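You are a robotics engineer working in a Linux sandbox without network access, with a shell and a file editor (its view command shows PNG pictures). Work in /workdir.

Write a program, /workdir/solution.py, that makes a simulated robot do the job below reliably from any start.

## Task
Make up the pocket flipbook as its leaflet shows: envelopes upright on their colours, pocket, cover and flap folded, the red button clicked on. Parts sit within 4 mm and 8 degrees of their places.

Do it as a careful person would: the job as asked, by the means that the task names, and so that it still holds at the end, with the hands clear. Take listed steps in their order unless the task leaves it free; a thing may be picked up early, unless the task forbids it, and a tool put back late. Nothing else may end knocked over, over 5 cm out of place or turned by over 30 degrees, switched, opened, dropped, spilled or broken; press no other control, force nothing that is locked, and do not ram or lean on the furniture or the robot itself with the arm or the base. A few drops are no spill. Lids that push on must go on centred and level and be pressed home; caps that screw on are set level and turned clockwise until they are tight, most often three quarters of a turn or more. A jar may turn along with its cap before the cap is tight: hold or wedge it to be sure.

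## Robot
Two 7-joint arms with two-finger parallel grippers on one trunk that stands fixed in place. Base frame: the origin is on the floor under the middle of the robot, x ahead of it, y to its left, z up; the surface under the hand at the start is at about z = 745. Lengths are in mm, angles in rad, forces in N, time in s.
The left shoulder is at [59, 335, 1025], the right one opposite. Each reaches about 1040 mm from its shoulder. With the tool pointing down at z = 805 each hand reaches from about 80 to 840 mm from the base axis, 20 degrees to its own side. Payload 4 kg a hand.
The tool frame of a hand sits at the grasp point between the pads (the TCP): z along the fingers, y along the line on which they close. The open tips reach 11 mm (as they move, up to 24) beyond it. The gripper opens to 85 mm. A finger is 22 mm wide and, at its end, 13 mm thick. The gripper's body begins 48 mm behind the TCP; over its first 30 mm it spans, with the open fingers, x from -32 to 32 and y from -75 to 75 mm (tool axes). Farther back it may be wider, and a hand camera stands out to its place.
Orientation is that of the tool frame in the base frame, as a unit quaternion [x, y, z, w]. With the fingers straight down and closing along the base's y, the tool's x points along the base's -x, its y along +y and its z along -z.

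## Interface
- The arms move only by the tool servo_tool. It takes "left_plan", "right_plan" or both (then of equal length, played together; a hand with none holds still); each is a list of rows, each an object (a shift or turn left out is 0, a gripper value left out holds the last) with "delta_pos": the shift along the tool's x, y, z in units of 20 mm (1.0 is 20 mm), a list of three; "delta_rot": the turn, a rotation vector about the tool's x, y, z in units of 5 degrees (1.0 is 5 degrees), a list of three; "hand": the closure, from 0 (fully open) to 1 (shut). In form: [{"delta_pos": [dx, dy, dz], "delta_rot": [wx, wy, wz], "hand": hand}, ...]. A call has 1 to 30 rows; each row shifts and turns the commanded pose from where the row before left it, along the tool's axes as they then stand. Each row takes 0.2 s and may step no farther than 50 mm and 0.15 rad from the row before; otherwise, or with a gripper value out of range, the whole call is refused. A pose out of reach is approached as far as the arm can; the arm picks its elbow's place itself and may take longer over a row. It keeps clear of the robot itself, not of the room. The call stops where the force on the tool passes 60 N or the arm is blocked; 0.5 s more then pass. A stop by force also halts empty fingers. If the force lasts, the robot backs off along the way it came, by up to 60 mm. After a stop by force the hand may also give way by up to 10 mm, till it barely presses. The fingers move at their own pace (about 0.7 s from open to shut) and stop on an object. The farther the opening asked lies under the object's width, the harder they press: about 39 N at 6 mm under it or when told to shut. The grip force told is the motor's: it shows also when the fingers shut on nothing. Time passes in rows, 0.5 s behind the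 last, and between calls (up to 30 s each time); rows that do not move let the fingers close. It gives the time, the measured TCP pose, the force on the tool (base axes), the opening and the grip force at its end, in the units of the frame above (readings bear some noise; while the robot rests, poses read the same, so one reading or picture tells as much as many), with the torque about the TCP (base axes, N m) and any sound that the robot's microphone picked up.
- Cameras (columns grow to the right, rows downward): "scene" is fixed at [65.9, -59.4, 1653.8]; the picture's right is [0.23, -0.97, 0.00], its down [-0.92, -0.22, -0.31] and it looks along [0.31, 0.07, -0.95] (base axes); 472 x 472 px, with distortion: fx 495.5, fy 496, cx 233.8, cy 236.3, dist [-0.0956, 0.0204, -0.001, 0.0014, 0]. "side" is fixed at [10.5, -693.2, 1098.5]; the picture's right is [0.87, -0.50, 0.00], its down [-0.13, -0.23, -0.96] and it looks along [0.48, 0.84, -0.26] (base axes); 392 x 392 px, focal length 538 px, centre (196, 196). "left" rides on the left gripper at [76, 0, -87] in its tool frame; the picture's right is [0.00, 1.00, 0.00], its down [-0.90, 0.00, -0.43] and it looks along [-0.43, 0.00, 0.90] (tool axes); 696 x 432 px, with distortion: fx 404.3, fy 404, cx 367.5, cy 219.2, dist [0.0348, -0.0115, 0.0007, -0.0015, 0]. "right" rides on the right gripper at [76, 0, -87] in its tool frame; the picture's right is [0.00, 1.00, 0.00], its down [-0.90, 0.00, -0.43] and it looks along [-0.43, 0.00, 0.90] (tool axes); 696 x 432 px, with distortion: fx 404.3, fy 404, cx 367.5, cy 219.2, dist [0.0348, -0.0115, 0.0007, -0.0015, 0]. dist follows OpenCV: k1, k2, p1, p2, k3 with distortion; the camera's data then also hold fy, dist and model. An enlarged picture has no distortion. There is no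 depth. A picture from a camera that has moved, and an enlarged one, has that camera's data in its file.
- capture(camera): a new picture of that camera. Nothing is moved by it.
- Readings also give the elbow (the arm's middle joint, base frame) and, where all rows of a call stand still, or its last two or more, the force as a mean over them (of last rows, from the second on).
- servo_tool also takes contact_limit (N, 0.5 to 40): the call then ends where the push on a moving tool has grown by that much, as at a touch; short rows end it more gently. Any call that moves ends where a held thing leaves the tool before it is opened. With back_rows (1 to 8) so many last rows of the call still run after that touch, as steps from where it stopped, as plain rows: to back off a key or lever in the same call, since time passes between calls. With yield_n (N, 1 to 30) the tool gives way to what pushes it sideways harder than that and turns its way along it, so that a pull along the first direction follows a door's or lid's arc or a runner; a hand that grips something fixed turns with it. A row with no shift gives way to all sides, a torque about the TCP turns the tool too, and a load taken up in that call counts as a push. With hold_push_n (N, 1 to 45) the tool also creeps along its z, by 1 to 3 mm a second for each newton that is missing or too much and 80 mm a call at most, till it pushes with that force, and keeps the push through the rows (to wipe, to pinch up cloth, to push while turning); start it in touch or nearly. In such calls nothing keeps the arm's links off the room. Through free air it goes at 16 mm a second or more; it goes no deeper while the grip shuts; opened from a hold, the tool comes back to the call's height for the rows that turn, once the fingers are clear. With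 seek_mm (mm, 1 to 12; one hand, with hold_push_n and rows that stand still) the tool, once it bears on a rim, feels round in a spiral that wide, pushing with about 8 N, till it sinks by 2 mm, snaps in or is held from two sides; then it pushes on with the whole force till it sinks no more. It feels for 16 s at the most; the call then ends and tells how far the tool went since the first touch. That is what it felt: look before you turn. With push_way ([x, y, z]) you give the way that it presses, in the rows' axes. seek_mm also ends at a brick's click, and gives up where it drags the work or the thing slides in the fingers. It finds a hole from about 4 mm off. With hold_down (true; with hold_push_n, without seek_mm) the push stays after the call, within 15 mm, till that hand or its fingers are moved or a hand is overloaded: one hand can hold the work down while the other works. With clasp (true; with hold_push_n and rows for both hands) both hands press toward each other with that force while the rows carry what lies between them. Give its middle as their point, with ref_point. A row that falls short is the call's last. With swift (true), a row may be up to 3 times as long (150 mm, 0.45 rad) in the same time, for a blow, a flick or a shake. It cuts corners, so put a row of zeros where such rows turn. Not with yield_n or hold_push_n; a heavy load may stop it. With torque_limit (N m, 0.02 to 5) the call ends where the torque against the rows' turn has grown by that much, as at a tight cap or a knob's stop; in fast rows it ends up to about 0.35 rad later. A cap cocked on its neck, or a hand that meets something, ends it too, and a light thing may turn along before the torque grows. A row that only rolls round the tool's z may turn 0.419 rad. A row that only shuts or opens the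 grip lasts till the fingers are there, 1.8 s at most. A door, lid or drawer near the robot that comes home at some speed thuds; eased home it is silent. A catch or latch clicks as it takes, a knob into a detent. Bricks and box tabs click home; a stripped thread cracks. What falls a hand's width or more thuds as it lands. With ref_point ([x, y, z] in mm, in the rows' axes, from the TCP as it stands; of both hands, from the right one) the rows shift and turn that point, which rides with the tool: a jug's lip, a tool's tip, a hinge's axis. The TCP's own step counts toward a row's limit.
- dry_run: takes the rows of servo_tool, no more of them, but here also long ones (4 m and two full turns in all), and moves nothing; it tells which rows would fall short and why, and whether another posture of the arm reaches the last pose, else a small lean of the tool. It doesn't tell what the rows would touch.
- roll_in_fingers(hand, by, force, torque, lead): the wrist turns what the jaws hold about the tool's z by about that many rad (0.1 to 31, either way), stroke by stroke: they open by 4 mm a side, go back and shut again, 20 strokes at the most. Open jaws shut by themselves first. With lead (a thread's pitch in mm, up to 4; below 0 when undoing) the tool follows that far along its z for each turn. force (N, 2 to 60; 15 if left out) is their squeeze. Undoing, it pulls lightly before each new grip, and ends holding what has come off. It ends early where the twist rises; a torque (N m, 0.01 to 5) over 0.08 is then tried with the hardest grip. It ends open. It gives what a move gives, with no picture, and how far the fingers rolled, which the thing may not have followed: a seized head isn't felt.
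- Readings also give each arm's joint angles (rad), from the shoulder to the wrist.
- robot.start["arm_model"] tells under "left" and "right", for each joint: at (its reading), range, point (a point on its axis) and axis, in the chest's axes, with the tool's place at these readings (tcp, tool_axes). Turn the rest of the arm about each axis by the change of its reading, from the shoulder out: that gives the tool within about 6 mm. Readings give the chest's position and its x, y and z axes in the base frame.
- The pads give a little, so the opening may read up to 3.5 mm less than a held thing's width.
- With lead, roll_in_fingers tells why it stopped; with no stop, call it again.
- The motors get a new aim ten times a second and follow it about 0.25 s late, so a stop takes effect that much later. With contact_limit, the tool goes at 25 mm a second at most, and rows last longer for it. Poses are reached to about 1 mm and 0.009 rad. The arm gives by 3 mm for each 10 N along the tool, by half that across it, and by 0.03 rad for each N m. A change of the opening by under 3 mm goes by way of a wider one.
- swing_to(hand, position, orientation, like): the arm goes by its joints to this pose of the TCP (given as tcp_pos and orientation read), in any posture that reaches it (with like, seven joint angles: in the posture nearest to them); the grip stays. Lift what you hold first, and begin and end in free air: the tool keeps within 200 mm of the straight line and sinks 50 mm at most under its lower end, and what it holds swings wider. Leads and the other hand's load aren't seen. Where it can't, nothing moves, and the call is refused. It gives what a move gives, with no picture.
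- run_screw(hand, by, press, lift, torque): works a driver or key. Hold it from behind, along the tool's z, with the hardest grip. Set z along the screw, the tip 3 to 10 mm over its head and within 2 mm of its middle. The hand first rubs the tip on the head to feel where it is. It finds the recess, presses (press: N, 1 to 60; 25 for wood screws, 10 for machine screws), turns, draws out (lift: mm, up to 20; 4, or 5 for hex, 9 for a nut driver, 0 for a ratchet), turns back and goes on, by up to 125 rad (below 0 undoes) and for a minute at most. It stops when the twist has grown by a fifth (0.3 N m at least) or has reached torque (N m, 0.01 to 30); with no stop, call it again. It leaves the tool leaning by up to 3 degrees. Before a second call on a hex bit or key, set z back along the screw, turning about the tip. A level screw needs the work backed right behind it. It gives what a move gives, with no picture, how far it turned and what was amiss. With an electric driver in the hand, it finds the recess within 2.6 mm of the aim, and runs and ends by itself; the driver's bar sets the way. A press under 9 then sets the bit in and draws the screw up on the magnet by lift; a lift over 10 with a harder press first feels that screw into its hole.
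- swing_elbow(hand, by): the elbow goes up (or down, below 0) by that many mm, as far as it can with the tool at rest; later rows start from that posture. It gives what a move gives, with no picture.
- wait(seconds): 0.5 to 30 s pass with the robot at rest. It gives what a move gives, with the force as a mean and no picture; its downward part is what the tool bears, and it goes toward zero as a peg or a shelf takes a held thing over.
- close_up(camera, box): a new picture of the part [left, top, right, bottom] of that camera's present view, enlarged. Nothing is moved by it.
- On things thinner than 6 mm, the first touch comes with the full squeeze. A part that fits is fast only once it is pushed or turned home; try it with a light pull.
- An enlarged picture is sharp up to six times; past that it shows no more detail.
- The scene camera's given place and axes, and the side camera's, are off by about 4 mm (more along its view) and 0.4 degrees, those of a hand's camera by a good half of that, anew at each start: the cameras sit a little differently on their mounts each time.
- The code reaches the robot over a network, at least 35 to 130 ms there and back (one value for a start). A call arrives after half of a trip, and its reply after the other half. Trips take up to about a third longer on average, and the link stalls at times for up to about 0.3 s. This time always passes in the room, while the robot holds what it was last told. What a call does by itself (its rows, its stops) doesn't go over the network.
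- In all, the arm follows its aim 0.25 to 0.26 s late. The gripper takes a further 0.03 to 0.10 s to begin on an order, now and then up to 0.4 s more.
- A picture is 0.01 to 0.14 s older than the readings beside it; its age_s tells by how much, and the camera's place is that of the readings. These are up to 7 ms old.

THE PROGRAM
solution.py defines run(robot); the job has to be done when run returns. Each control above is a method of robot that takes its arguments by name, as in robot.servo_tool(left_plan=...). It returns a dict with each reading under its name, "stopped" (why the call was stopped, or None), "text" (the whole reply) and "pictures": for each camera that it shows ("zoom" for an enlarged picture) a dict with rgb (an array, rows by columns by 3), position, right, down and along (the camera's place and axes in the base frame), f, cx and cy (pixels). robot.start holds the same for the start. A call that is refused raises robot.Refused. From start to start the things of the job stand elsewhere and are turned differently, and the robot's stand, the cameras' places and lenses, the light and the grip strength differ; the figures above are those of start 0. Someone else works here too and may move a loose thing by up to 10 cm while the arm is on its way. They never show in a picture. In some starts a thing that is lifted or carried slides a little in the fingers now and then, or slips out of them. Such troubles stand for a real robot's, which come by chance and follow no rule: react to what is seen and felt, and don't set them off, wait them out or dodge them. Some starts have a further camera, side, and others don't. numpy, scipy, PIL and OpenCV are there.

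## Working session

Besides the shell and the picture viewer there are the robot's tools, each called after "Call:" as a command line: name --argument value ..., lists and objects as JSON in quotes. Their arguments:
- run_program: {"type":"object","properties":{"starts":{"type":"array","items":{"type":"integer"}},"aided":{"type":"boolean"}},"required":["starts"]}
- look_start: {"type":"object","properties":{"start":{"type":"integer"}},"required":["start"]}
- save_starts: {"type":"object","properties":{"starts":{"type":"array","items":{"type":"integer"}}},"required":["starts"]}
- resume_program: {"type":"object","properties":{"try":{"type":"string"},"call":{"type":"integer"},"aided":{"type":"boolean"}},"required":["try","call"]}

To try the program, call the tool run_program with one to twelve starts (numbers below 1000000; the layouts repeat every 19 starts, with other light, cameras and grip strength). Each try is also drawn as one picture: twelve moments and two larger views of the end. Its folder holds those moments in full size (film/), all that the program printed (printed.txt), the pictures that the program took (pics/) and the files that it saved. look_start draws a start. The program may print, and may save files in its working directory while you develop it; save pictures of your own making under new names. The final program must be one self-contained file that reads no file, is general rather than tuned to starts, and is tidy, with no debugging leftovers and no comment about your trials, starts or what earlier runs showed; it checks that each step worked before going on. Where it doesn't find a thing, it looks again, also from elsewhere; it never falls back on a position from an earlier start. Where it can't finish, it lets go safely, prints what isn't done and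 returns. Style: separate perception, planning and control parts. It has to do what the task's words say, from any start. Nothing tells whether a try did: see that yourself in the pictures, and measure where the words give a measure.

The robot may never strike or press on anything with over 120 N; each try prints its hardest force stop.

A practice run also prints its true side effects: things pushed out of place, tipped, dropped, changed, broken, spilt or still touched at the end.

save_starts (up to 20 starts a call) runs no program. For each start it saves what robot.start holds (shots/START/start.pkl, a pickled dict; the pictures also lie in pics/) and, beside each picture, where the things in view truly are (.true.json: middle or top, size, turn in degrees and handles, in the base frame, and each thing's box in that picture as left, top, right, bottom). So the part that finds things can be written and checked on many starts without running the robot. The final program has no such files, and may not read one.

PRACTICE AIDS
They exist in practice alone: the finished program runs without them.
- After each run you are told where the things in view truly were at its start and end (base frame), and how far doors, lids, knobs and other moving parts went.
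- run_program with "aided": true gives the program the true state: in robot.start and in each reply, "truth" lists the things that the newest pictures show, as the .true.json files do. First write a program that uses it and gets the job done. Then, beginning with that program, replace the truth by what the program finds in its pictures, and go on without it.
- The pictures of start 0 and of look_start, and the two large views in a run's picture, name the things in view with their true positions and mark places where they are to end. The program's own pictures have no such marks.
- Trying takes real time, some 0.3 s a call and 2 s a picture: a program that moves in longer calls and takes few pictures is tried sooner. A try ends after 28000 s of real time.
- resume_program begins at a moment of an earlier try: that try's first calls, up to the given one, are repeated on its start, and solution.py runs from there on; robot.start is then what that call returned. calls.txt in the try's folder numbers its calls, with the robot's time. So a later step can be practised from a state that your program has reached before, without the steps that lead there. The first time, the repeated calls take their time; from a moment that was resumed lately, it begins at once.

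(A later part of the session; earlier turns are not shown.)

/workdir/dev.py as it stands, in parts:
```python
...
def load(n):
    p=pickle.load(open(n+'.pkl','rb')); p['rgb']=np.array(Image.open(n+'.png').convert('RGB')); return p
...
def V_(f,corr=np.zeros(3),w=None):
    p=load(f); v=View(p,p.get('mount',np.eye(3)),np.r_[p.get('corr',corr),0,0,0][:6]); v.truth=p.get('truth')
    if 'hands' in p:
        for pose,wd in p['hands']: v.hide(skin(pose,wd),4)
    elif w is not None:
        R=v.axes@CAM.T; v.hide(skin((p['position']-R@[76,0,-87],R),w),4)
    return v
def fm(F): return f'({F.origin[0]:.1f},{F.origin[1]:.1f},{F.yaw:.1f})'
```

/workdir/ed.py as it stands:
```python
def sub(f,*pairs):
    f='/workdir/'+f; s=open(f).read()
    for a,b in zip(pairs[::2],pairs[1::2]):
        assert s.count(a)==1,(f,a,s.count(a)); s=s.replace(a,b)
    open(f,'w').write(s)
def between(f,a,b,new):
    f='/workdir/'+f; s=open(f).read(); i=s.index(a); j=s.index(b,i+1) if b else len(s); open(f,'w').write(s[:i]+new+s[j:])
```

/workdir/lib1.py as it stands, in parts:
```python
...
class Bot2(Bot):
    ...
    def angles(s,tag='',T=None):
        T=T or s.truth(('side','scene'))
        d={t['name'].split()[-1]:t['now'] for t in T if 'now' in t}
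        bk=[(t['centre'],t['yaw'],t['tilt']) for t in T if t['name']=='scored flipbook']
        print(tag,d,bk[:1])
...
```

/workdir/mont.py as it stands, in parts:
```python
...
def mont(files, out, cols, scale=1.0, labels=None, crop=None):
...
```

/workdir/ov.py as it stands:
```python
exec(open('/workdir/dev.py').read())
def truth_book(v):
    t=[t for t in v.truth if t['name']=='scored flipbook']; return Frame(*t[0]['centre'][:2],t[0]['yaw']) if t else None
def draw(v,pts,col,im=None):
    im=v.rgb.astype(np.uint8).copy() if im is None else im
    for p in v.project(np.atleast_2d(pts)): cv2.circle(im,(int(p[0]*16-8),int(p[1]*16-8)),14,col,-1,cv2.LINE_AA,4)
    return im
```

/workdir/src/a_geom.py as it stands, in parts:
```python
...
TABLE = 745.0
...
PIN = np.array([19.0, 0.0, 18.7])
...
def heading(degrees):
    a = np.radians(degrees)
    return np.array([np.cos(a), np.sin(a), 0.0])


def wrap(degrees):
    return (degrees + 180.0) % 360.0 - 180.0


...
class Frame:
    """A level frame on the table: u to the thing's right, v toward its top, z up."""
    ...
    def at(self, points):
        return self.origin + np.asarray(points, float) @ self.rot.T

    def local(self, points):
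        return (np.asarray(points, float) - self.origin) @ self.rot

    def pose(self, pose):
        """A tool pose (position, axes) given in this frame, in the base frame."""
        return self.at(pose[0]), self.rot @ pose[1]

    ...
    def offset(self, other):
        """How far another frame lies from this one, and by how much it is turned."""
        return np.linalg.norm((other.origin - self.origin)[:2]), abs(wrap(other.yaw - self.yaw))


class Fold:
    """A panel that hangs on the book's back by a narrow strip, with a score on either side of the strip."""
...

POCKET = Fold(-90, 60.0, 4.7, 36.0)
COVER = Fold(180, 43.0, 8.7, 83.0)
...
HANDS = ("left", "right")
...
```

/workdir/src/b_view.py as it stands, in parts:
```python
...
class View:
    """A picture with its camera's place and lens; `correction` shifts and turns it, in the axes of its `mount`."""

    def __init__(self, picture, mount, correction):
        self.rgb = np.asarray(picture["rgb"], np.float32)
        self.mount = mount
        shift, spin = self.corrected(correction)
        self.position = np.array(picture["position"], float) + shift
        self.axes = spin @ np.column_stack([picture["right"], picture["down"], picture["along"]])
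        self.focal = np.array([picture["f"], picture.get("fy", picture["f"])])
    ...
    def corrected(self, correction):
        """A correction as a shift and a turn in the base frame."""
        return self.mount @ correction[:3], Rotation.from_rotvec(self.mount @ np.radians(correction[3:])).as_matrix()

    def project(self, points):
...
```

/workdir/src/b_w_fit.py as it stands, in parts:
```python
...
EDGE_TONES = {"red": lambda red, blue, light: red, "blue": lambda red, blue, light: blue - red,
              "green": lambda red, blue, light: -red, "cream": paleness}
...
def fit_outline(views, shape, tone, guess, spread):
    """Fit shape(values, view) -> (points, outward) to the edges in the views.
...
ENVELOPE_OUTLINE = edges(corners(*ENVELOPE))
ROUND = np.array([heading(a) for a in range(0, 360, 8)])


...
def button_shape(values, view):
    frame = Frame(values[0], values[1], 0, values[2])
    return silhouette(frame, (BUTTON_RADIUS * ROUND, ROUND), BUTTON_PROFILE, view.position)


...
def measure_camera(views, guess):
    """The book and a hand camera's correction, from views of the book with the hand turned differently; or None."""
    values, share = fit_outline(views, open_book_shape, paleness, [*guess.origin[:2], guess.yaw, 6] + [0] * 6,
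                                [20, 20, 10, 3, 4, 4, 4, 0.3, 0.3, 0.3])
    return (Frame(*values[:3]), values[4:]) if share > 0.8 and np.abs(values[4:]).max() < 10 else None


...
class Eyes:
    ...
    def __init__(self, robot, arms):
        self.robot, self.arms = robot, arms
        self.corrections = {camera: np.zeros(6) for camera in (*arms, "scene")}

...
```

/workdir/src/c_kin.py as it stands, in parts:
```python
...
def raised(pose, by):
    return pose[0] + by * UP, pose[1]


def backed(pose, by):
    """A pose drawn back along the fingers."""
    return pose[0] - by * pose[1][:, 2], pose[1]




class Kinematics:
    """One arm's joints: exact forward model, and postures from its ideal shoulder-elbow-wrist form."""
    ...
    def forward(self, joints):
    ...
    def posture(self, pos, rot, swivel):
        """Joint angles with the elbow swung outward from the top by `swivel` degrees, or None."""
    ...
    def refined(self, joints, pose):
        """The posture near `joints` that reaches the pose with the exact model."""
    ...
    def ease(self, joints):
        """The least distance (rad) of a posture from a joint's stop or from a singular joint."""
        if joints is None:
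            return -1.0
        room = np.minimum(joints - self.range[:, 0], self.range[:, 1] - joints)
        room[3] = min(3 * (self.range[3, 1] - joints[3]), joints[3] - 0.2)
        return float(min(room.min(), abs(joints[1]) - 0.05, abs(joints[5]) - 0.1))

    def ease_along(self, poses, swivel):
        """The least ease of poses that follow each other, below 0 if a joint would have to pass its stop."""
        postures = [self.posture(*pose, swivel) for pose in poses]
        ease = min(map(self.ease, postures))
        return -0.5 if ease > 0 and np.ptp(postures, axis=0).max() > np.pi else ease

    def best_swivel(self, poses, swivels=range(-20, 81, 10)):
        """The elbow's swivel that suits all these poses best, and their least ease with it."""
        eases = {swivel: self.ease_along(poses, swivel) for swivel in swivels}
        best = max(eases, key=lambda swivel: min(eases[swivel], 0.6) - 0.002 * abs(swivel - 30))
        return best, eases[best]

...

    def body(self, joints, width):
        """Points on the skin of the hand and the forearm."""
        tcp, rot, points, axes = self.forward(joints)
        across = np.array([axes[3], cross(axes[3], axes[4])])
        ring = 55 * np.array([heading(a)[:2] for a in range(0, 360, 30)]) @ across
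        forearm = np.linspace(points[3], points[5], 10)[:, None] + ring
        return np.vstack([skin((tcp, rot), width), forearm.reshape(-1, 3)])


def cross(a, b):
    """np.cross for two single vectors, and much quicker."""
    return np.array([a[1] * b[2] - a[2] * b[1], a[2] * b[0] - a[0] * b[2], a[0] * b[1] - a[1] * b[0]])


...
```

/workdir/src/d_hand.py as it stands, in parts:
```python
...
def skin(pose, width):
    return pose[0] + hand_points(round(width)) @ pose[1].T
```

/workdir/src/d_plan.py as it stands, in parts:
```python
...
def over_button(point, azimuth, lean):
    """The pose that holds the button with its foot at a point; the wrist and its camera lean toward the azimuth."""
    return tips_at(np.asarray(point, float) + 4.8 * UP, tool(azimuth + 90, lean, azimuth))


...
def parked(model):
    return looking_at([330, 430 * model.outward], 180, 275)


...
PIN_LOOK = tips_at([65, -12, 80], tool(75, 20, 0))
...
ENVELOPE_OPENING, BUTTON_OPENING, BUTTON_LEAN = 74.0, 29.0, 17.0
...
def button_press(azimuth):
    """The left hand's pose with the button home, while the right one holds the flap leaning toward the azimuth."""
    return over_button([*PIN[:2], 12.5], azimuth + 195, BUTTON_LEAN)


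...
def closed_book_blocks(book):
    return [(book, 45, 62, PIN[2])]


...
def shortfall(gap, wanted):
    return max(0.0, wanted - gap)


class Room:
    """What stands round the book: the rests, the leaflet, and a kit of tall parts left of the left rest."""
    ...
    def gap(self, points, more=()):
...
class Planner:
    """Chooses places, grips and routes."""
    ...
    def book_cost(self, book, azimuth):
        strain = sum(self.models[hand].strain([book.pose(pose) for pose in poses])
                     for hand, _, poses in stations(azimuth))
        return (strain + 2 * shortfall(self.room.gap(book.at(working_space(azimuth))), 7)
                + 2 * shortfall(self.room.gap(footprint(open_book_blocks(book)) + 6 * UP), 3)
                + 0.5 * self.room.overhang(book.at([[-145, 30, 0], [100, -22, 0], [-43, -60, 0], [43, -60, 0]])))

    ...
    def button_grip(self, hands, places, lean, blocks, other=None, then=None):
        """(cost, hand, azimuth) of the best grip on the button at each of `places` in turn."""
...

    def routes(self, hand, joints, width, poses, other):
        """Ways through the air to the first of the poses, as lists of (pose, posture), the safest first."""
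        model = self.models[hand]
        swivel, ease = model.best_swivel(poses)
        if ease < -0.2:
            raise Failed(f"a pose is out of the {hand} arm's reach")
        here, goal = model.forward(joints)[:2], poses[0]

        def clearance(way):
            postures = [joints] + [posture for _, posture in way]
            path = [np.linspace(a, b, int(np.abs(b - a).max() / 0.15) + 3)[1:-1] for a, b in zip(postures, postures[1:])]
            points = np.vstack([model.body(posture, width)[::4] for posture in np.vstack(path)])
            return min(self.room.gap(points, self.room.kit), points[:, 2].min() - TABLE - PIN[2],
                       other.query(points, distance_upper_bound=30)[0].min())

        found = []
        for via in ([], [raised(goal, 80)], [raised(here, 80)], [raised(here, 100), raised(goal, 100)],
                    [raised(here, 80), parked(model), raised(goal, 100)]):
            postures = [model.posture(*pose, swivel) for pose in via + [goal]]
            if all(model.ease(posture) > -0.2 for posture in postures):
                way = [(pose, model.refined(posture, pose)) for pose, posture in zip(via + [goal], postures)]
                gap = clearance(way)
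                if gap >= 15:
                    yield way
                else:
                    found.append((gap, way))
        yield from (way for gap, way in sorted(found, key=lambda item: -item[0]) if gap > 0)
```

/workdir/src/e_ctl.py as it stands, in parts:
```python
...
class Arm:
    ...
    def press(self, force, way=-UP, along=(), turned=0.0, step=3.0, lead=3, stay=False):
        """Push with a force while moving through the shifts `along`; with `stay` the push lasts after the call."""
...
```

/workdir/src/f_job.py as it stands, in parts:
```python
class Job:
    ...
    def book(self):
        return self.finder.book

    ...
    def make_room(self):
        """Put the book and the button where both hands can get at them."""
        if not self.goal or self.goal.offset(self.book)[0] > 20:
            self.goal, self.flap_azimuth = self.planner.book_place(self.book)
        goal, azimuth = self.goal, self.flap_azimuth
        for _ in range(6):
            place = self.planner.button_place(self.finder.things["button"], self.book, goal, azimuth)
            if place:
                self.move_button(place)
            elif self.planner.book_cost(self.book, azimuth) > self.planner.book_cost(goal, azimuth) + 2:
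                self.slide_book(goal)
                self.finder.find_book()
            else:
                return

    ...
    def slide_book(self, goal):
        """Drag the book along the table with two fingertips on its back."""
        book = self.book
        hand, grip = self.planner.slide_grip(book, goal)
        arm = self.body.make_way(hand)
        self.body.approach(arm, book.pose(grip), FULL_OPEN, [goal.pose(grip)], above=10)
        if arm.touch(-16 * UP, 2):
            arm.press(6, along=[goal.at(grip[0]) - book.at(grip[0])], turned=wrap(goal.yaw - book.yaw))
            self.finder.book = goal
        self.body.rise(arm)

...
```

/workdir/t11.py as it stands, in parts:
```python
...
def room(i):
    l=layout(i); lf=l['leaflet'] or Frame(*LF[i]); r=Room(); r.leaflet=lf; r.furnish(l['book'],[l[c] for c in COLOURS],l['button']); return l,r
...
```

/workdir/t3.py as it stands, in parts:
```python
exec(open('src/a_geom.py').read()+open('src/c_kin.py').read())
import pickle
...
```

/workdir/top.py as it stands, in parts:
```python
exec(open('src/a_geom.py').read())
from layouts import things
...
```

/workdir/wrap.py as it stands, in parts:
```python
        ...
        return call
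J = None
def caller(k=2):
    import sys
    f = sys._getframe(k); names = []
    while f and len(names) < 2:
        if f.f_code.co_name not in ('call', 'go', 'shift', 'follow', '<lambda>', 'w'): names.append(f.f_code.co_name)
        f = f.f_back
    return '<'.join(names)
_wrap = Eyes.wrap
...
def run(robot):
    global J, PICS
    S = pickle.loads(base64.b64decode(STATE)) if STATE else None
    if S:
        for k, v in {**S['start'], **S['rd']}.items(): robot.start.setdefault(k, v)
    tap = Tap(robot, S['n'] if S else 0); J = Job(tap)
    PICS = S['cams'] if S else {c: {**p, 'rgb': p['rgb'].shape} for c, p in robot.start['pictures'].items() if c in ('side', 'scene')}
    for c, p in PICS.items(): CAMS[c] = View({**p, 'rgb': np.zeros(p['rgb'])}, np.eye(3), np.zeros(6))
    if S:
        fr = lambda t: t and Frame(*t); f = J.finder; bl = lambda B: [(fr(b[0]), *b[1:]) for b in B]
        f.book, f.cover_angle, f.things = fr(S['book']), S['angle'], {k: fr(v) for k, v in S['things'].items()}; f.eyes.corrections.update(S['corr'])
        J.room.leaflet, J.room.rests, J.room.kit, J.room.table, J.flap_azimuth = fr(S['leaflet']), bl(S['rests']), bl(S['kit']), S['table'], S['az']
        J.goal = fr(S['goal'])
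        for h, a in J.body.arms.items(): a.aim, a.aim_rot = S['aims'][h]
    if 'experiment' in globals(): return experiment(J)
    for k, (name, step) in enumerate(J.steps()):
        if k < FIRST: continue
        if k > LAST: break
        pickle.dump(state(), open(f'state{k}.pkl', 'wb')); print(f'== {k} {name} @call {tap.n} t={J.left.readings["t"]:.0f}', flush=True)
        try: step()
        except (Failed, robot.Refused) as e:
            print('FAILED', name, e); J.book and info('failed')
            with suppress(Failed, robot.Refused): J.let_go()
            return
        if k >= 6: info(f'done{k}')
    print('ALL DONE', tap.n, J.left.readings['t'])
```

Call:
run_program --starts '[12,5,3]' --aided true

```text
start 12: the program ran to its end; ended at 421 s after 224 calls; force stops 0; side effects: none; picture: runs/051_start12/film.png
truly, at the start (base frame, mm): scored flipbook middle [481.0, -29.0, 755.0], turned -109.0 degrees; hook-backed envelope middle [483.0, 156.0, 759.0], turned -87.0 degrees; hook-backed envelope middle [431.0, -257.0, 759.0], turned -75.0 degrees; hook-backed envelope middle [514.0, -235.0, 759.0], turned -75.0 degrees; hook-backed envelope middle [397.0, 151.0, 759.0], turned -87.0 degrees; closure button middle [338.0, 53.0, 751.0], turned -123.0 degrees; snowy roof middle [472.0, 248.0, 775.0], turned -90.0 degrees; window wall middle [569.0, 280.0, 780.0], turned -90.0 degrees; tall fir half middle [631.0, 260.0, 797.0], turned -90.0 degrees; envelope rest middle [440.0, 153.0, 751.0], turned 3.0 degrees; gable wall middle [631.0, 344.0, 806.0], turned -90.0 degrees; scored flipbook cover middle [511.0, 60.0, 751.0], turned to 6.9 degrees (shut 90.0, open 0.0); short fir half middle [569.0, 364.0, 785.0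], turned -90.0 degrees; battery tea light middle [370.0, 255.0, 763.0], turned -90.0 degrees; scored flipbook spine middle [496.0, 16.0, 746.0], turned to -0.0 degrees (shut 90.0, open 0.0); scored flipbook gusset middle [422.0, -9.0, 746.0], turned to -0.0 degrees (shut 90.0, open 0.0)
truly, at the end (base frame, mm): scored flipbook middle [484.0, -28.0, 755.0], turned -108.0 degrees; hook-backed envelope middle [513.0, -37.0, 750.0], turned 71.0 degrees; hook-backed envelope middle [465.0, 13.0, 792.0], turned 72.0 degrees; hook-backed envelope middle [513.0, -38.0, 748.0], turned -108.0 degrees; hook-backed envelope middle [457.0, -18.0, 748.0], turned -108.0 degrees; closure button middle [589.0, 25.0, 751.0], turned -123.0 degrees; village base middle [400.0, 480.0, 754.0], turned -90.0 degrees; battery tea light middle [370.0, 255.0, 763.0], turned -90.0 degrees; door wall middle [569.0, 448.0, 796.0], turned -90.0 degrees; snowy roof middle [472.0, 248.0, 775.0], turned -90.0 degrees; short fir half middle [569.0, 364.0, 785.0], turned -90.0 degrees; window wall middle [569.0, 532.0, 790.0], turned -90.0 degrees; envelope rest middle [472.0, -246.0, 751.0], turned 15.0 degrees; window wall middle [569.0, 280.0, 780.0], turned -90.0 degrees; window wall middle [631.0, 428.0, 790.0], turned -90.0 degrees; gable wall middle [631.0, 344.0, 806.0], turned -90.0 degrees
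truly, parts that move: scored flipbook cover turns from 90 (shut) to 0 (open) degrees: 6.9 at the start, 2.9 to 88.4 on the way, 53.5 at the end; scored flipbook spine turns from 90 (shut) to 0 (open) degrees: -0 at the start, -3.2 to 92.1 on the way, 55 at the end; scored flipbook gusset turns from 90 (shut) to 0 (open) degrees: -0 at the start, -0 to 44.5 on the way, 23.9 at the end; scored flipbook closure flap turns from 90 (shut) to 0 (open) degrees: 22 at the start, -0.2 to 22 on the way, 6.9 at the end; scored flipbook pocket turns from 90 (shut) to 0 (open) degrees: 20 at the start, 20 to 156 on the way, 82.6 at the end; scored flipbook wing turns from 90 (shut) to 0 (open) degrees: -0 at the start, -2.2 to 0.8 on the way, 0.7 at the end
hold<fold_pocket l touch True [-3.4 33.8  4.5] F [ 0. -0.  1.] w0.1/17
 169 hold<fold_pocket l press  [-3.6 34.   2.4] F [-3. -5. 19.] w0.1/17
 170 travel<approach r grip  [428.2 -16.6 250.9] F [0. 0. 0.] w0.0/17
 176 fold_pocket<run r touch True [  32.5 -108.4    3.6] F [-0.  0.  1.] w0.0/17
 177 fold_pocket<run r press  [ 32.8 -98.5  18.9] F [-1. -2.  1.] w0.0/18
 178 fold_pocket<run r follow False [ 27.5 -41.7  14.6] F [-1. -0. -0.] w0.0/18
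 179 hold<fold_pocket r touch True [ 26.5 -41.2   8.8] F [ 1. -1.  1.] w0.0/17
 180 hold<fold_pocket r press  [ 26.5 -38.9   4.9] F [ 5. -1. 23.] w0.0/12
 183 travel<view_of l grip  [-25.2  31.   56. ] F [ 0.  0. -1.] w85.3/0
 185 book True (482.5,-30.1,-108.2,h0) 4.6 err [ 0.1 -0.5] -0.8
   # done6 g43 p136 s0 c4 w0 f22 [ 0.1 -0.5] -0.8 0
== 7 the cover @call 187 t=344
 188 travel<approach l grip  [-30.1  -1.3 131.6] F [-1. -0.  0.] w64.0/0
 191 crease<fold_cover l touch True [-109.4   29.4    5.5] F [-0. -0. -0.] w64.0/0
 192 crease<fold_cover l press  [-101.1   29.3    5.4] F [-3. -1.  0.] w65.3/2
 193 crease<fold_cover l press  [-37.4  30.   78.1] F [0. 0. 0.] w64.2/0
 195 fold_cover<run l follow False [-119.6   29.7   19.2] F [-0. -0.  0.] w49.8/0
 196 fold_cover<run l follow False [-54.5  28.9  56.2] F [-0. -1.  0.] w50.4/1
 197 fold_cover<run l grip  [-53.8  29.3  52.7] F [ 0.  1. -0.] w4.3/22
 198 fold_cover<run l follow False [-38.5  29.   57.9] F [-1.  1.  2.] w4.3/22
 201 hold<fold_cover r touch True [ 49.3 -38.1   2.8] F [0. 0. 2.] w0.0/18
 202 hold<fold_cover r press  [ 49.  -38.1   1.7] F [ 3. -1. 14.] w0.0/12
 203 fold_cover<run l grip  [-38.4  28.8  59.1] F [-0.  1. -0.] w40.1/0
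 205 fold_cover<run l follow False [-61.   35.9  59. ] F [-1.  0.  1.] w0.1/17
 206 fold_cover<run l follow False [-6.5 35.7 21.1] F [-1.  0. -0.] w0.1/17
 208 fold_cover<run r follow False [70.9 22.2 14.3] F [ 1.  0. -0.] w0.0/18
 209 hold<fold_cover r touch True [70.8 22.4  2.8] F [1. 1. 2.] w0.0/18
 210 hold<fold_cover r press  [71.1 22.3  1.7] F [ 2.  0. 15.] w0.0/12
 211 fold_cover<run l follow True [-5.7 35.7 11.5] F [1. 1. 2.] w0.1/17
 212 seat<fold_cover l press  [-5.9 35.3  9.9] F [0. 0. 8.] w0.1/17
 213 fold_cover<run l press  [-5.7 35.1  9.4] F [-2. -2. 11.] w0.1/17
   # done7 g44 p133 s92 c88 w0 f-0 [ 3.2 -0.5] 0.2 0
== 8 the flap @call 215 t=405
 218 travel<follow_pin r grip  [92.  19.9 57. ] F [ 0. -0.  0.] w49.6/0
FAILED the flap the right arm found no free way
   # failed g44 p133 s92 c88 w1 f7 [2.9 0.4] 0.2 0

start 5: the program ran to its end; ended at 784 s after 311 calls; force stops 0; side effects: none; picture: runs/051_start5/film.png
truly, at the start (base frame, mm): scored flipbook middle [381.0, -38.0, 755.0], turned -96.0 degrees; hook-backed envelope middle [412.0, 212.0, 759.0], turned -87.0 degrees; hook-backed envelope middle [297.0, -158.0, 759.0], turned -106.0 degrees; hook-backed envelope middle [379.0, -182.0, 759.0], turned -106.0 degrees; hook-backed envelope middle [326.0, 207.0, 759.0], turned -87.0 degrees; closure button middle [276.0, 118.0, 751.0], turned 149.0 degrees; pocket flipbook leaflet middle [608.0, 22.0, 878.0], turned -77.0 degrees; envelope rest middle [369.0, 210.0, 751.0], turned 3.0 degrees; scored flipbook cover middle [391.0, 55.0, 751.0], turned to 6.9 degrees (shut 90.0, open 0.0); snowy roof middle [372.0, 298.0, 775.0], turned -90.0 degrees; tall fir half middle [531.0, 310.0, 797.0], turned -90.0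 degrees; window wall middle [469.0, 330.0, 780.0], turned -90.0 degrees; scored flipbook spine middle [386.0, 9.0, 746.0], turned to -0.0 degrees (shut 90.0, open 0.0); envelope rest middle [338.0, -170.0, 751.0], turned -16.0 degrees; scored flipbook closure flap middle [374.0, -108.0, 752.0], turned to 22.0 degrees (shut 90.0, open 0.0); gable wall middle [531.0, 394.0, 806.0], turned -90.0 degrees
truly, at the end (base frame, mm): scored flipbook middle [382.0, -32.0, 755.0], turned -97.0 degrees; hook-backed envelope middle [413.0, -35.0, 750.0], turned 83.0 degrees; hook-backed envelope middle [352.0, -28.0, 753.0], turned 83.0 degrees; hook-backed envelope middle [415.0, -34.0, 748.0], turned -96.0 degrees; hook-backed envelope middle [353.0, -28.0, 748.0], turned -97.0 degrees; closure button middle [380.0, -51.0, 764.0], turned 115.0 degrees; short fir half middle [469.0, 414.0, 785.0], turned -90.0 degrees; door wall middle [469.0, 498.0, 796.0], turned -90.0 degrees; snowy roof middle [372.0, 298.0, 775.0], turned -90.0 degrees; village base middle [300.0, 530.0, 754.0], turned -90.0 degrees; window wall middle [469.0, 330.0, 780.0], turned -90.0 degrees; battery tea light middle [270.0, 305.0, 763.0], turned -90.0 degrees; gable wall middle [531.0, 394.0, 806.0], turned -90.0 degrees; window wall middle [469.0, 582.0, 790.0], turned -90.0 degrees; window wall middle [531.0, 478.0, 790.0], turned -90.0 degrees; tall fir half middle [531.0, 310.0, 797.0], turned -90.0 degrees
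truly, parts that move: scored flipbook cover turns from 90 (shut) to 0 (open) degrees: 6.9 at the start, 2.9 to 82 on the way, 81.5 at the end; scored flipbook spine turns from 90 (shut) to 0 (open) degrees: -0 at the start, -3.2 to 100.4 on the way, 98.2 at the end; scored flipbook closure flap turns from 90 (shut) to 0 (open) degrees: 22 at the start, -0.3 to 86 on the way, 83 at the end; scored flipbook gusset turns from 90 (shut) to 0 (open) degrees: -0 at the start, -0 to 44.2 on the way, 42.7 at the end; scored flipbook pocket turns from 90 (shut) to 0 (open) degrees: 20 at the start, 20 to 154.7 on the way, 133.9 at the end; scored flipbook wing turns from 90 (shut) to 0 (open) degrees: -0 at the start, -2 to 96.5 on the way, 96 at the end
7] F [-0.  0.  0.] w0.0/32
 248 fold_cover<run l follow False [-6.3 36.3 20.3] F [ 0. -0.  1.] w0.0/32
 250 fold_cover<run r follow False [71.  21.4 16. ] F [-1.  0. -1.] w0.0/31
 251 hold<fold_cover r touch True [71.3 21.1  2.8] F [-1. -2.  1.] w0.0/32
 252 hold<fold_cover r press  [71.4 21.3  1.8] F [ 3.  0. 13.] w0.0/30
 253 fold_cover<run l follow True [-4.7 37.4 13.9] F [-0. -1.  1.] w0.0/32
 254 seat<fold_cover l press  [-4.6 37.9 10.6] F [-0. -1.  4.] w0.0/32
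 255 fold_cover<run l press  [-4.4 37.5  9.3] F [-3. -1. 12.] w0.0/32
   # done7 g44 p134 s100 c80 w0 f-0 [ 2.3 -1.1] 0.4 0
== 8 the flap @call 257 t=670
 260 travel<follow_pin r grip  [92.1 20.5 56.7] F [1. 0. 1.] w49.2/0
   find_pin [22.2 -1.7 17.9] [('ipbook', array([ 3.3, -1. ,  9. ])), ('button', array([-136. , -121.6,    6. ]))]
 264 travel<approach r grip  [ 62.4 -10.3  80.7] F [-0. -0.  1.] w24.8/0
 267 crease<fold_flap r touch True [ 83.6 -21.8   3.1] F [ 0. -1.  0.] w24.8/0
 268 crease<fold_flap r press  [ 75.6 -22.1   2.9] F [ 6. -1.  2.] w24.8/3
 269 crease<fold_flap r press  [ 50.5 -21.6  32. ] F [ 0. -0. -0.] w24.5/1
 270 fold_flap<run r follow False [ 79.5 -21.4  17.1] F [0. 0. 1.] w35.7/0
 274 fold_flap<run r follow False [ 14.1 -22.   30.3] F [-0.  0.  0.] w35.7/0
 276 travel<approach r grip  [ 38.2 -21.9  66.1] F [ 0. -0.  0.] w0.0/32
 282 fold_flap<run r follow True [ 20.9 -37.4  13.6] F [0. 0. 2.] w0.0/32
 283 seat<fold_flap r press  [ 20.9 -37.3  12.7] F [ 1. -0.  6.] w0.0/32
 284 fold_flap<run r press  [ 20.9 -37.4  12.2] F [-1.  0.  9.] w0.0/32
   # done8 g44 p133 s100 c80 w95 f86 [0.2 0.7] -1.6 0
== 9 the button @call 287 t=728
 289 travel<reach_for l grip  [-22.9  37.5  52.6] F [-0. -0.  0.] w28.9/0
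 291 see button True (276.5,118.4,0.0,h0) err [-0.5 -0.4] 149.0
 295 take<put_button l grip  [-140.1 -119.5    4.6] F [-0.  1. -0.] w17.7/40
   find_pin [17.9  1.4 17.9] [('ipbook', array([-0.9,  1.6, 10. ])), ('button', array([19.4, -0.5, 44. ]))]
   measure_button False [('ipbook', array([-0.9,  1.6, 10. ])), ('button', array([19.4, -0.5, 44. ]))]
FAILED the button the stud and the button do not show
   # failed g44 p133 s99 c81 w96 f85 [-0.9  1.6] -1.6 0
  >> 306 servo_tool stopped in row 7 (left hand): the force on the tool changed by as much as was asked; the commanded pose now lies on the row's line, as far along as th ['heard: snap']
 306 let_go<run l touch True [18.8  0.7 19.4] F [-1.  1. -5.] w17.7/40
 307 let_go<run l grip  [19.   0.8 20.4] F [ 0. -1. -1.] w27.3/0

start 3: the program ran to its end; ended at 626 s after 276 calls; force stops 0; side effects: none; picture: runs/051_start3/film.png
truly, at the start (base frame, mm): scored flipbook middle [452.0, -33.0, 755.0], turned -86.0 degrees; hook-backed envelope middle [480.0, 137.0, 759.0], turned -80.0 degrees; hook-backed envelope middle [407.0, -232.0, 759.0], turned -90.0 degrees; hook-backed envelope middle [493.0, -233.0, 759.0], turned -90.0 degrees; hook-backed envelope middle [395.0, 122.0, 759.0], turned -80.0 degrees; closure button middle [461.0, -135.0, 751.0], turned -157.0 degrees; envelope rest middle [438.0, 130.0, 751.0], turned 10.0 degrees; scored flipbook cover middle [446.0, 60.0, 751.0], turned to 6.9 degrees (shut 90.0, open 0.0); snowy roof middle [472.0, 248.0, 775.0], turned -90.0 degrees; scored flipbook spine middle [449.0, 14.0, 746.0], turned to -0.0 degrees (shut 90.0, open 0.0); envelope rest middle [450.0, -233.0, 751.0], turned 0.0 degrees; scored flipbook gusset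 middle [390.0, -38.0, 746.0], turned to -0.0 degrees (shut 90.0, open 0.0); battery tea light middle [370.0, 255.0, 763.0], turned -90.0 degrees; scored flipbook pocket middle [375.0, -50.0, 751.0], turned to 20.0 degrees (shut 90.0, open 0.0); window wall middle [569.0, 280.0, 780.0], turned -90.0 degrees; scored flipbook wing middle [456.0, -82.0, 746.0], turned to -0.0 degrees (shut 90.0, open 0.0)
truly, at the end (base frame, mm): scored flipbook middle [464.0, -66.0, 755.0], turned -87.0 degrees; hook-backed envelope middle [494.0, -64.0, 750.0], turned 92.0 degrees; hook-backed envelope middle [430.0, -35.0, 794.0], turned 89.0 degrees; hook-backed envelope middle [495.0, -62.0, 748.0], turned -86.0 degrees; hook-backed envelope middle [435.0, -66.0, 748.0], turned -87.0 degrees; closure button middle [542.0, 34.0, 751.0], turned -157.0 degrees; village base middle [400.0, 480.0, 754.0], turned -90.0 degrees; battery tea light middle [370.0, 255.0, 763.0], turned -90.0 degrees; door wall middle [569.0, 448.0, 796.0], turned -90.0 degrees; snowy roof middle [472.0, 248.0, 775.0], turned -90.0 degrees; short fir half middle [569.0, 364.0, 785.0], turned -90.0 degrees; window wall middle [569.0, 532.0, 790.0], turned -90.0 degrees; envelope rest middle [450.0, -233.0, 751.0], turned 0.0 degrees; window wall middle [569.0, 280.0, 780.0], turned -90.0 degrees; window wall middle [631.0, 428.0, 790.0], turned -90.0 degrees; gable wall middle [631.0, 344.0, 806.0], turned -90.0 degrees
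truly, parts that move: scored flipbook cover turns from 90 (shut) to 0 (open) degrees: 6.9 at the start, 2.9 to 80.6 on the way, 48.6 at the end; scored flipbook spine turns from 90 (shut) to 0 (open) degrees: -0 at the start, -3.2 to 100 on the way, 59.9 at the end; scored flipbook gusset turns from 90 (shut) to 0 (open) degrees: -0 at the start, -0 to 48.6 on the way, 26.7 at the end; scored flipbook pocket turns from 90 (shut) to 0 (open) degrees: 20 at the start, 20 to 155.5 on the way, 83.7 at the end; scored flipbook wing turns from 90 (shut) to 0 (open) degrees: -0 at the start, -5.3 to 95.2 on the way, 55.4 at the end; scored flipbook closure flap turns from 90 (shut) to 0 (open) degrees: 22 at the start, -0.3 to 86 on the way, 49.6 at the end
3.] w65.8/3
 214 crease<fold_cover l press  [-37.2  29.5  77.7] F [-0. -0. -1.] w64.4/0
 216 fold_cover<run l follow False [-120.4   29.4   20.8] F [ 0. -1.  0.] w50.2/0
 217 fold_cover<run l follow False [-53.7  30.6  56.1] F [ 0.  1. -0.] w50.2/1
 218 fold_cover<run l grip  [-53.3  30.2  52.4] F [-0. -0. -0.] w4.2/22
 219 fold_cover<run l follow False [-38.5  30.   57.7] F [ 1.  2. -1.] w4.2/22
 222 hold<fold_cover r touch True [ 50.1 -39.7   2.9] F [-0. -0.  1.] w0.4/18
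 223 hold<fold_cover r press  [ 50.2 -39.7   1.5] F [ 1. -2. 13.] w0.4/17
 224 fold_cover<run l grip  [-38.4  29.7  59.9] F [-0.  0.  0.] w40.0/0
 226 fold_cover<run l follow False [-61.7  35.2  60.5] F [-0. -1.  0.] w0.0/17
 227 fold_cover<run l follow False [-6.2 36.1 21.7] F [-0. -0.  1.] w0.0/16
 229 fold_cover<run r follow False [72.4 19.  15.4] F [ 0. -0. -1.] w0.4/17
 230 hold<fold_cover r touch True [71.5 20.   2.7] F [-1.  1.  2.] w0.4/17
 231 hold<fold_cover r press  [71.7 20.1  1.7] F [-1. -3. 14.] w0.4/13
 232 fold_cover<run l follow True [-4.8 37.  13.4] F [-0.  1.  1.] w0.0/16
 233 seat<fold_cover l press  [-4.7 36.3 10. ] F [-2. -1.  7.] w0.0/16
 234 fold_cover<run l press  [-4.9 36.7  9.3] F [-4. -2. 12.] w0.0/17
   # done7 g40 p137 s100 c80 w0 f-0 [ 4.7 -1.6] -0.0 0
== 8 the flap @call 236 t=538
 239 travel<follow_pin r grip  [95.4 16.1 55.7] F [ 1. -0.  0.] w49.9/0
   find_pin [24.4  0.6 17.9] [('ipbook', array([5.9, 0.4, 9. ])), ('button', array([-88.5,  84.2,   6. ]))]
 244 travel<approach r grip  [ 59.6 -12.9  80.7] F [ 0. -0.  1.] w23.6/0
 247 crease<fold_flap r touch True [ 83.5 -22.3   3. ] F [ 1. -1. -0.] w23.9/0
 248 crease<fold_flap r press  [ 75.9 -21.9   3. ] F [ 5. -1.  4.] w25.1/3
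 249 crease<fold_flap r press  [ 51.4 -21.6  32. ] F [ 0. -1.  0.] w24.3/0
 250 fold_flap<run r follow False [ 79.2 -22.7  16.6] F [-1. -0.  1.] w35.8/0
 254 fold_flap<run r follow False [ 14.5 -21.7  30.1] F [1. 0. 1.] w35.8/0
 256 travel<approach r grip  [ 38.8 -22.3  67.2] F [ 0.  0. -0.] w0.0/18
 263 fold_flap<run r follow True [ 20.6 -37.6  13.4] F [-1.  1.  1.] w0.0/18
 264 seat<fold_flap r press  [ 20.7 -37.5  12.5] F [ 0. -0.  6.] w0.0/18
 265 fold_flap<run r press  [ 20.7 -37.3  12.2] F [ 0. -2.  9.] w0.0/18
   # done8 g41 p136 s100 c81 w95 f86 [-0.5 -0.2] -1.0 0
== 9 the button @call 268 t=608
 270 travel<reach_for l grip  [-27.1  36.6  50.2] F [-0.  0.  0.] w28.6/0
FAILED the button the left arm found no free way
   # failed g41 p136 s100 c81 w95 f86 [-0.4  0.8] -1.0 0
```

```bash
cd /workdir; python - <<'EOF'
from ed import *
sub('wrap.py',"J = None\n","""J = None
import builtins
LOG = None
def print(*a, **k):
    global LOG
    LOG = LOG or open('log.txt', 'w'); builtins.print(*a, file=LOG, flush=True)
    if str(a[0]).startswith(('FAILED', 'ALL DONE')): builtins.print(*a)
""")
EOF
grep -v "travel<" runs/051_start5/printed.txt | sed -n '1,88p' | cut -c1-190 | sed 's/<[a-z_]*//; s/  */ /g'
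```

```text
== 0 finding the parts @call 0 t=0
 20 see red True (412.3,213.3,-86.5,h13) err [ 1.3 -0.4] -0.5
 22 see cream True (326.7,208.0,-86.7,h13) err [ 1. -0.8] -0.3
 25 see blue True (378.9,-182.2,-105.3,h13) err [-0.2 0. ] -0.7
 27 see green True (295.9,-158.6,-105.2,h13) err [-0.9 0.9] -0.8
 30 see button True (276.8,118.6,0.0,h0) err [-0.8 -0.6] 149.0
 corr [ 0.2 -4.3 2.3 0. -0.1 -0.1] [-2.1 0.1 3. -0. 0. -0.9] [ 3. -9. 0. 0. 0. 0.] book (381.0,-37.8,-95.5,h0) leaflet (520.2,-3.1,-77.5,h0)
== 1 making room @call 30 t=112
 book_place [-12. 0.] 0 -105 0.0
 button_place [-133.7 -118.7] None
 34 slide_book l touch True [-5. -0.2 1.5] F [-0. 0. 0.] w85.1/1
 35 slide_book l press [-14.6 0.8 1.3] F [ 3. -0. 6.] w85.6/0
 38 book True (382.9,-28.6,-96.5,h0) 7.7 err [0.4 0.2] 0.5
 button_place [-133.7 -118.7] None
 41 slide_book l touch True [-5.5 0.1 1.6] F [-0. -1. 1.] w85.3/1
 42 slide_book l press [-6.2 -0.1 1.2] F [1. 0. 5.] w85.6/0
 45 book True (382.8,-28.0,-95.8,h0) 7.6 err [0.9 0.3] -0.2
 button_place [-133.7 -118.7] None
 48 slide_book l touch True [-4.2 0.3 1.6] F [ 0. -0. 1.] w85.3/0
 49 slide_book l press [-4.5 0.4 1.3] F [1. 1. 6.] w85.6/1
 52 book True (383.3,-27.9,-95.7,h0) 7.7 err [ 1.1 -0.2] -0.3
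 button_place [-133.7 -118.7] None
 55 slide_book l touch True [-4.6 -0.6 1.5] F [-0. 0. 0.] w85.1/0
 56 slide_book l press [-4.4 -0.6 1.4] F [ 1. -1. 6.] w85.1/0
 59 book True (383.2,-27.9,-95.7,h0) 7.3 err [ 1.2 -0.1] -0.3
 button_place [-133.7 -118.7] None
 62 slide_book l touch True [-4.9 -0.1 1.5] F [-1. -1. 0.] w85.1/0
 63 slide_book l press [-4.8 -0. 1.3] F [1. 1. 6.] w85.1/0
 66 book True (383.3,-27.9,-95.7,h0) 7.3 err [ 1.1 -0.2] -0.3
 button_place [-133.7 -118.7] None
 69 slide_book l touch True [-5.2 0.2 1.6] F [-0. 0. 0.] w85.1/0
 70 slide_book l press [-5.2 0.1 1.4] F [1. 1. 6.] w85.7/0
 73 book True (383.0,-27.7,-95.7,h0) 7.0 err [0.3 0. ] -0.3
== 2 the red envelope @call 73 t=300
 76 see red True (412.3,213.2,-86.4,h13) err [ 1.2 -0.4] -0.6
 81 take l grip [-242.8 4.4 11.7] F [-0. -1. -1.] w62.1/15
 84 book True (383.1,-27.4,-95.7,h0) 6.2 err [ 0.6 -0.1] -0.3
 85 lay_envelope l follow False [-92.6 31.9 18.2] F [0. 1. 0.] w62.1/15
 snowflake [-0.4 -0. 0. ]
 88 lay_envelope l touch True [-91.8 30.4 1.8] F [ 1. -1. 1.] w62.1/15
 89 release l grip [-91.8 30.4 3.8] F [-0. -1. -1.] w69.2/0
 91 book True (383.2,-27.6,-95.7,h0) 1.6 err [ 1.4 -0. ] -0.3
 snowflake [ 0.8 -0.3 0. ]
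 92 press_envelope l grip [-91.1 29.8 42.5] F [-0. 0. 0.] w0.0/24
 94 press_envelope l touch True [-92.8 30.4 3.8] F [ 0. -0. -0.] w0.0/30
 95 press_envelope l press [-92.7 30.5 3.4] F [-2. -2. 10.] w0.0/30
== 3 the cream envelope @call 96 t=332
 99 see cream True (326.5,208.0,-86.7,h13) err [ 0.9 -0.6] -0.3
 104 take l grip [-228.6 -78.8 11.8] F [-0. 0. -0.] w61.9/14
 107 book True (383.3,-27.8,-95.7,h0) 1.5 err [ 1.2 -0.2] -0.3
 108 lay_envelope l follow False [ -1. -31.5 12.7] F [ 0. 0. -0.] w61.9/14
 snowflake [-0.7 -0.9 0. ]
 114 lay_envelope l touch True [ 0.4 -30.4 1.4] F [-1. 0. 1.] w61.9/14
 115 release l grip [ 0.5 -30.3 3.5] F [ 0. -0. 0.] w69.2/0
 117 book True (382.9,-28.1,-95.7,h0) 4.1 err [0.9 0.2] -0.3
 snowflake [-0.8 -0.1 0. ]
 118 press_envelope l grip [ 0.1 -30. 42.5] F [ 0. -1. 0.] w0.0/31
 120 press_envelope l touch True [ -0.4 -30.8 4.1] F [0. 1. 1.] w0.0/30
 121 press_envelope l press [ -0.3 -30.9 3.7] F [-2. -2. 11.] w0.0/30
== 4 the blue envelope @call 122 t=363
 126 see blue True (378.4,-181.9,-105.2,h13) err [-0.1 0.6] -0.8
 130 take r grip [153.9 10.4 12. ] F [-1. -0. -0.] w62.2/16
 133 book True (382.4,-28.2,-95.0,h0) 3.8 err [0.7 0.7] -1.0
 134 lay_envelope r follow False [ 0.5 30.5 13.5] F [ 0. -1. -0.] w62.2/15
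 snowflake [ 0.4 -0.4 0. ]
 140 lay_envelope r touch True [-0.5 31.8 1.6] F [-1. -0. 0.] w62.2/16
 141 release r grip [-0.5 31.8 3.6] F [ 0. 0. -1.] w69.3/0
 143 book True (381.8,-29.4,-95.1,h0) 4.5 err [-0.5 1.1] -0.9
 snowflake [-1.7 1.1 0. ]
 144 press_envelope r grip [-2.2 32.9 43.6] F [-0. -0. -0.] w0.0/32
 146 press_envelope r touch True [ 0.9 31.6 4. ] F [ 0. -0. 2.] w0.0/30
 147 press_envelope r press [ 0.9 31.6 3.7] F [ 2. -1. 9.] w0.0/30
== 5 the green envelope @call 148 t=401
 151 see green True (295.6,-158.5,-105.3,h13) err [-0.8 1.2] -0.7
 158 take r grip [137. -74.8 12.1] F [-0. 0. 1.] w61.9/15
 161 book True (382.2,-28.3,-95.0,h0) 4.1 err [0.6 0.8] -1.0
 162 lay_envelope r follow False [-91.9 -31.9 14.1] F [ 0. -0. -1.] w61.9/15
 snowflake [ 0.4 -0.4 0. ]
 165 lay_envelope r touch True [-93.8 -30.8 1.7] F [-0. 0. 0.] w61.9/15
 166 release r grip [-94. -30.9 3.7] F [ 1. 1. -0.] w69.3/0
 168 book True (382.7,-27.9,-94.9,h0) 0.5 err [0.1 0.3] -1.1
 snowflake [ 0. -0. 0.]
 169 press_envelope r grip [-94.5 -32. 43.3] F [ 1. -0. 0.] w0.0/32
 171 press_envelope r touch True [-93.6 -31.3 3.9] F [ 0. -1. 1.] w0.0/30
 172 press_envelope r press [-93.7 -31.3 3.5] F [ 3. -1. 9.] w0.0/30
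== 6 the pocket @call 173 t=432
 177 see button True (276.7,118.9,0.0,h0) err [-0.7 -0.9] 149.0
 179 book True (382.9,-27.8,-95.6,h0) 1.1 err [0.2 0.1] -0.4
```

```bash
cd /workdir; cat >> ov.py <<'EOF'
def state(run,k):
    S=pickle.load(open(glob.glob(f'/workdir/runs/{run}*/state{k}.pkl')[0],'rb')); fr=lambda t:t and Frame(*t); bl=lambda B:[(fr(b[0]),*b[1:]) for b in B]
    r=Room(); r.leaflet,r.rests,r.kit,r.table=fr(S['leaflet']),bl(S['rests']),bl(S['kit']),S['table']
    M={h:Kinematics(S['start']['arm_model'][h],np.array(S['start']['chest position'])) for h in HANDS}
    return S,Planner(M,r),fr(S['book']),{k:fr(v) for k,v in S['things'].items()},{h:np.array(S['rd'][h+'_joint angles']) for h in HANDS}
EOF
python - <<'EOF'
exec(open('/workdir/ov.py').read())
S,P,B,T,Q=state('051_start12',8); m=P.models['right']; print(Q['right'],m.range.T)
g=B.pose(PIN_LOOK)
for sw in range(-20,81,20): q=m.posture(*g,sw); print(sw,q,round(m.ease(q),2))
S,P,B,T,Q=state('051_start3',9); m=P.models['left']; print(Q['left'],m.range.T)
H=cKDTree(P.models['right'].body(Q['right'],0)); press=B.pose(button_press(S['az']))
c,h,az=P.button_grip(['left'],[T['button']],BUTTON_LEAN,closed_book_blocks(B),H,press); print(c,az,B.local(T['button'].origin),fm(P.room.leaflet),B.local(P.room.leaflet.origin))
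grip=over_button(T['button'].origin,az,BUTTON_LEAN); poses=[backed(grip,75),grip,press]; sw,e=m.best_swivel(poses); print(sw,e)
for p in poses: q=m.posture(*p,sw); b=m.body(q,29); print(q,P.room.gap(b),P.room.gap(b,P.room.kit),H.query(b)[0].min())
b=m.body(Q['left'],0); print('now',P.room.gap(b),P.room.gap(b,P.room.kit))
EOF
```

```text
[-0.58  1.32 -1.31  2.1   1.66  0.68  2.56] [[-3.05 -2.2  -3.05  0.03 -3.05 -2.04 -3.05]
 [ 3.05  2.2   3.05  2.53  3.05  2.04  3.05]]
-20 [ 0.82  0.57  0.65  2.04 -1.07  0.72 -1.57] 0.52
0 [ 0.36  0.49 -0.    2.04 -0.63  0.47 -1.96] 0.37
20 [-0.1   0.57 -0.65  2.04  0.21  0.39 -2.75] 0.29
40 [-0.36  0.76 -1.1   2.04  0.87  0.57  2.91] 0.15
60 [-0.46  1.   -1.41  2.04  1.18  0.86  2.65] 0.41
80 [-0.47  1.24 -1.66  2.04  1.36  1.17  2.53] 0.52
[-0.17  1.36 -1.31  1.53  0.98  0.86  2.08] [[-3.05 -2.2  -3.05  0.03 -3.05 -2.04 -3.05]
 [ 3.05  2.2   3.05  2.53  3.05  2.04  3.05]]
0.6072024478662521 120 [-94.16  82.76   0.  ] (572.5,-85.5,-90.5) [ 27.47 105.57   0.  ]
-20 0.5132935755242116
[ 0.79  0.68  0.55  1.75 -0.85  0.72 -1.83] 48.983159627671306 32.84123448882466 86.30913859823133
[ 0.76  0.84  0.48  1.73 -1.01  0.61 -1.72] 2.453628619147132 2.453628619147132 67.72751597148492
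[ 0.83  1.1   0.39  0.98 -0.54  1.38 -0.5 ] 25.570246967392507 25.570246967392507 16.073634589596317
now 56.26381001141291 56.26381001141291
```

```bash
cd /workdir; python - <<'EOF'
from ed import *
between('src/c_kin.py','    def body(self','\n\ndef cross','''    def forearm(self, joints):
        """Points on the skin of the forearm."""
        _, _, points, axes = self.forward(joints)
        ring = 55 * CIRCLE[::4, :2] @ np.array([axes[3], cross(axes[3], axes[4])])
        return (np.linspace(points[3], points[5], 10)[:, None] + ring).reshape(-1, 3)

    def body(self, joints, width):
        return np.vstack([skin(self.forward(joints)[:2], width), self.forearm(joints)])
''')
s=open('src/b_w_fit.py').read().replace('ROUND = np.array([heading(a) for a in range(0, 360, 8)])\n','').replace('ROUND','CIRCLE'); open('src/b_w_fit.py','w').write(s)
sub('src/a_geom.py','POCKET = Fold(','CIRCLE = np.array([heading(angle) for angle in range(0, 360, 8)])\nPOCKET = Fold(')
sub('src/b_w_fit.py',"6] + [0] * 6,\n                                [20, 20, 10, 3, 4, 4, 4, 0.3, 0.3, 0.3])","6] + [0] * 5,\n                                [20, 20, 10, 3, 4, 4, 4, 0.3, 0.3])")
sub('src/b_view.py',"""        return self.mount @ correction[:3], Rotation.from_rotvec(self.mount @ np.radians(correction[3:])).as_matrix()
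""","""        tilt = self.mount[:, :2] @ np.radians(correction[3:])
        return self.mount @ correction[:3], Rotation.from_rotvec(tilt).as_matrix()
""","shifts and turns it","shifts and tilts it")
sub('src/b_w_fit.py',"{camera: np.zeros(6) for","{camera: np.zeros(5) for")
sub('wrap.py',"np.zeros(6))","np.zeros(5))","f.eyes.corrections.update(S['corr'])","f.eyes.corrections.update({k: v[:5] for k, v in S['corr'].items()})")
sub('dev.py',"0,0,0][:6]","0,0,0][:5]")
between('src/d_plan.py','    def routes',None,'''    def swivels(self, hand, joints, poses, other):
        """The few swivels of the elbow that suit a run of poses best, coming from these joint angles."""
        model, costs = self.models[hand], {}
        for swivel in range(-20, 81, 10):
            ease = model.ease_along(poses, swivel)
            if ease > -0.2:
                postures = [model.posture(*pose, swivel) for pose in poses]
                forearm = np.vstack([model.forearm(posture) for posture in postures])
                gap = min(self.room.gap(forearm, self.room.kit), other.query(forearm, distance_upper_bound=40)[0].min())
                costs[swivel] = (60 * shortfall(ease, 0.4) + shortfall(gap, 30) + 0.04 * abs(swivel - 30)
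                                 + 2 * np.abs(postures[0] - joints).max())
        return sorted(costs, key=costs.get)[:3]

    def routes(self, hand, joints, width, poses, other):
        """Ways through the air to the first of the poses, as lists of (pose, posture), the safest first."""
        model = self.models[hand]
        here, goal = model.forward(joints)[:2], poses[0]

        def clearance(postures):
            points = np.vstack([model.body(posture, width)[::4] for posture in postures])
            return min(self.room.gap(points, self.room.kit), points[:, 2].min() - TABLE - PIN[2],
                       other.query(points, distance_upper_bound=30)[0].min())

        tight = []
        for swivel, via in product(self.swivels(hand, joints, poses, other), (
                [], [raised(goal, 80)], [raised(here, 80)], [raised(here, 100), raised(goal, 100)],
                [raised(here, 80), parked(model), raised(goal, 100)])):
            postures = [joints] + [model.posture(*pose, swivel) for pose in via + [goal]]
            if all(model.ease(posture) > -0.2 for posture in postures[1:]):
                way = [(pose, model.refined(posture, pose)) for pose, posture in zip(via + [goal], postures[1:])]
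                gap = clearance(np.vstack([np.linspace(a, b, int(np.abs(b - a).max() / 0.15) + 3)
                                           for a, b in zip(postures, postures[1:])]))
                if gap >= np.clip(clearance([joints, postures[-1]]) - 2, 3, 15):
                    yield way
                elif gap > 0:
                    tight.append((gap, way))
        yield from (way for _, way in sorted(tight, key=lambda item: -item[0]))
''')
sub('src/f_job.py','''            elif self.planner.book_cost(self.book, azimuth) > self.planner.book_cost(goal, azimuth) + 2:
''','''            elif (np.any(np.array(goal.offset(self.book)) > (3, 2))
                  and self.planner.book_cost(self.book, azimuth) > self.planner.book_cost(goal, azimuth) + 2):
''','''            arm.press(6, along=[goal.at(grip[0]) - book.at(grip[0])], turned=wrap(goal.yaw - book.yaw))
''','''            drag = goal.at(grip[0]) - book.at(grip[0])
            arm.press(6, along=[drag + 1.5 * drag / max(1, np.linalg.norm(drag))], turned=wrap(goal.yaw - book.yaw))
''')
EOF
ls runs/051_start5/v30*; python - <<'EOF'
exec(open('/workdir/ov.py').read())
f=sorted(glob.glob('runs/051_start5/v30*_left.pkl'))[-1][:-4]; v=V_(f); t=[t for t in v.truth if 'button' in t['name']][0]; c=np.array(t['centre'],float)
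p,o=button_shape([c[0],c[1],c[2]-6-745],v); im=draw(v,p,(0,255,0)); im2=(v.rgb*(0.4+0.6*v.free[...,None])).astype(np.uint8)
print(fit_outline([v],button_shape,EDGE_TONES['red'],[c[0],c[1],c[2]-751],[20,20,.01]),c)
mont([im,im2,glob.glob('runs/051_start5/v2[01]*_left.png')[-1]],'view/m.png',3,0.75)
EOF
```

```text
runs/051_start5/v302_left.pkl
runs/051_start5/v302_left.png
runs/051_start5/v303_left.pkl
runs/051_start5/v303_left.png
(array([381.76, -50.64,  38.  ]), np.float64(0.0)) [380. -51. 789.]
```

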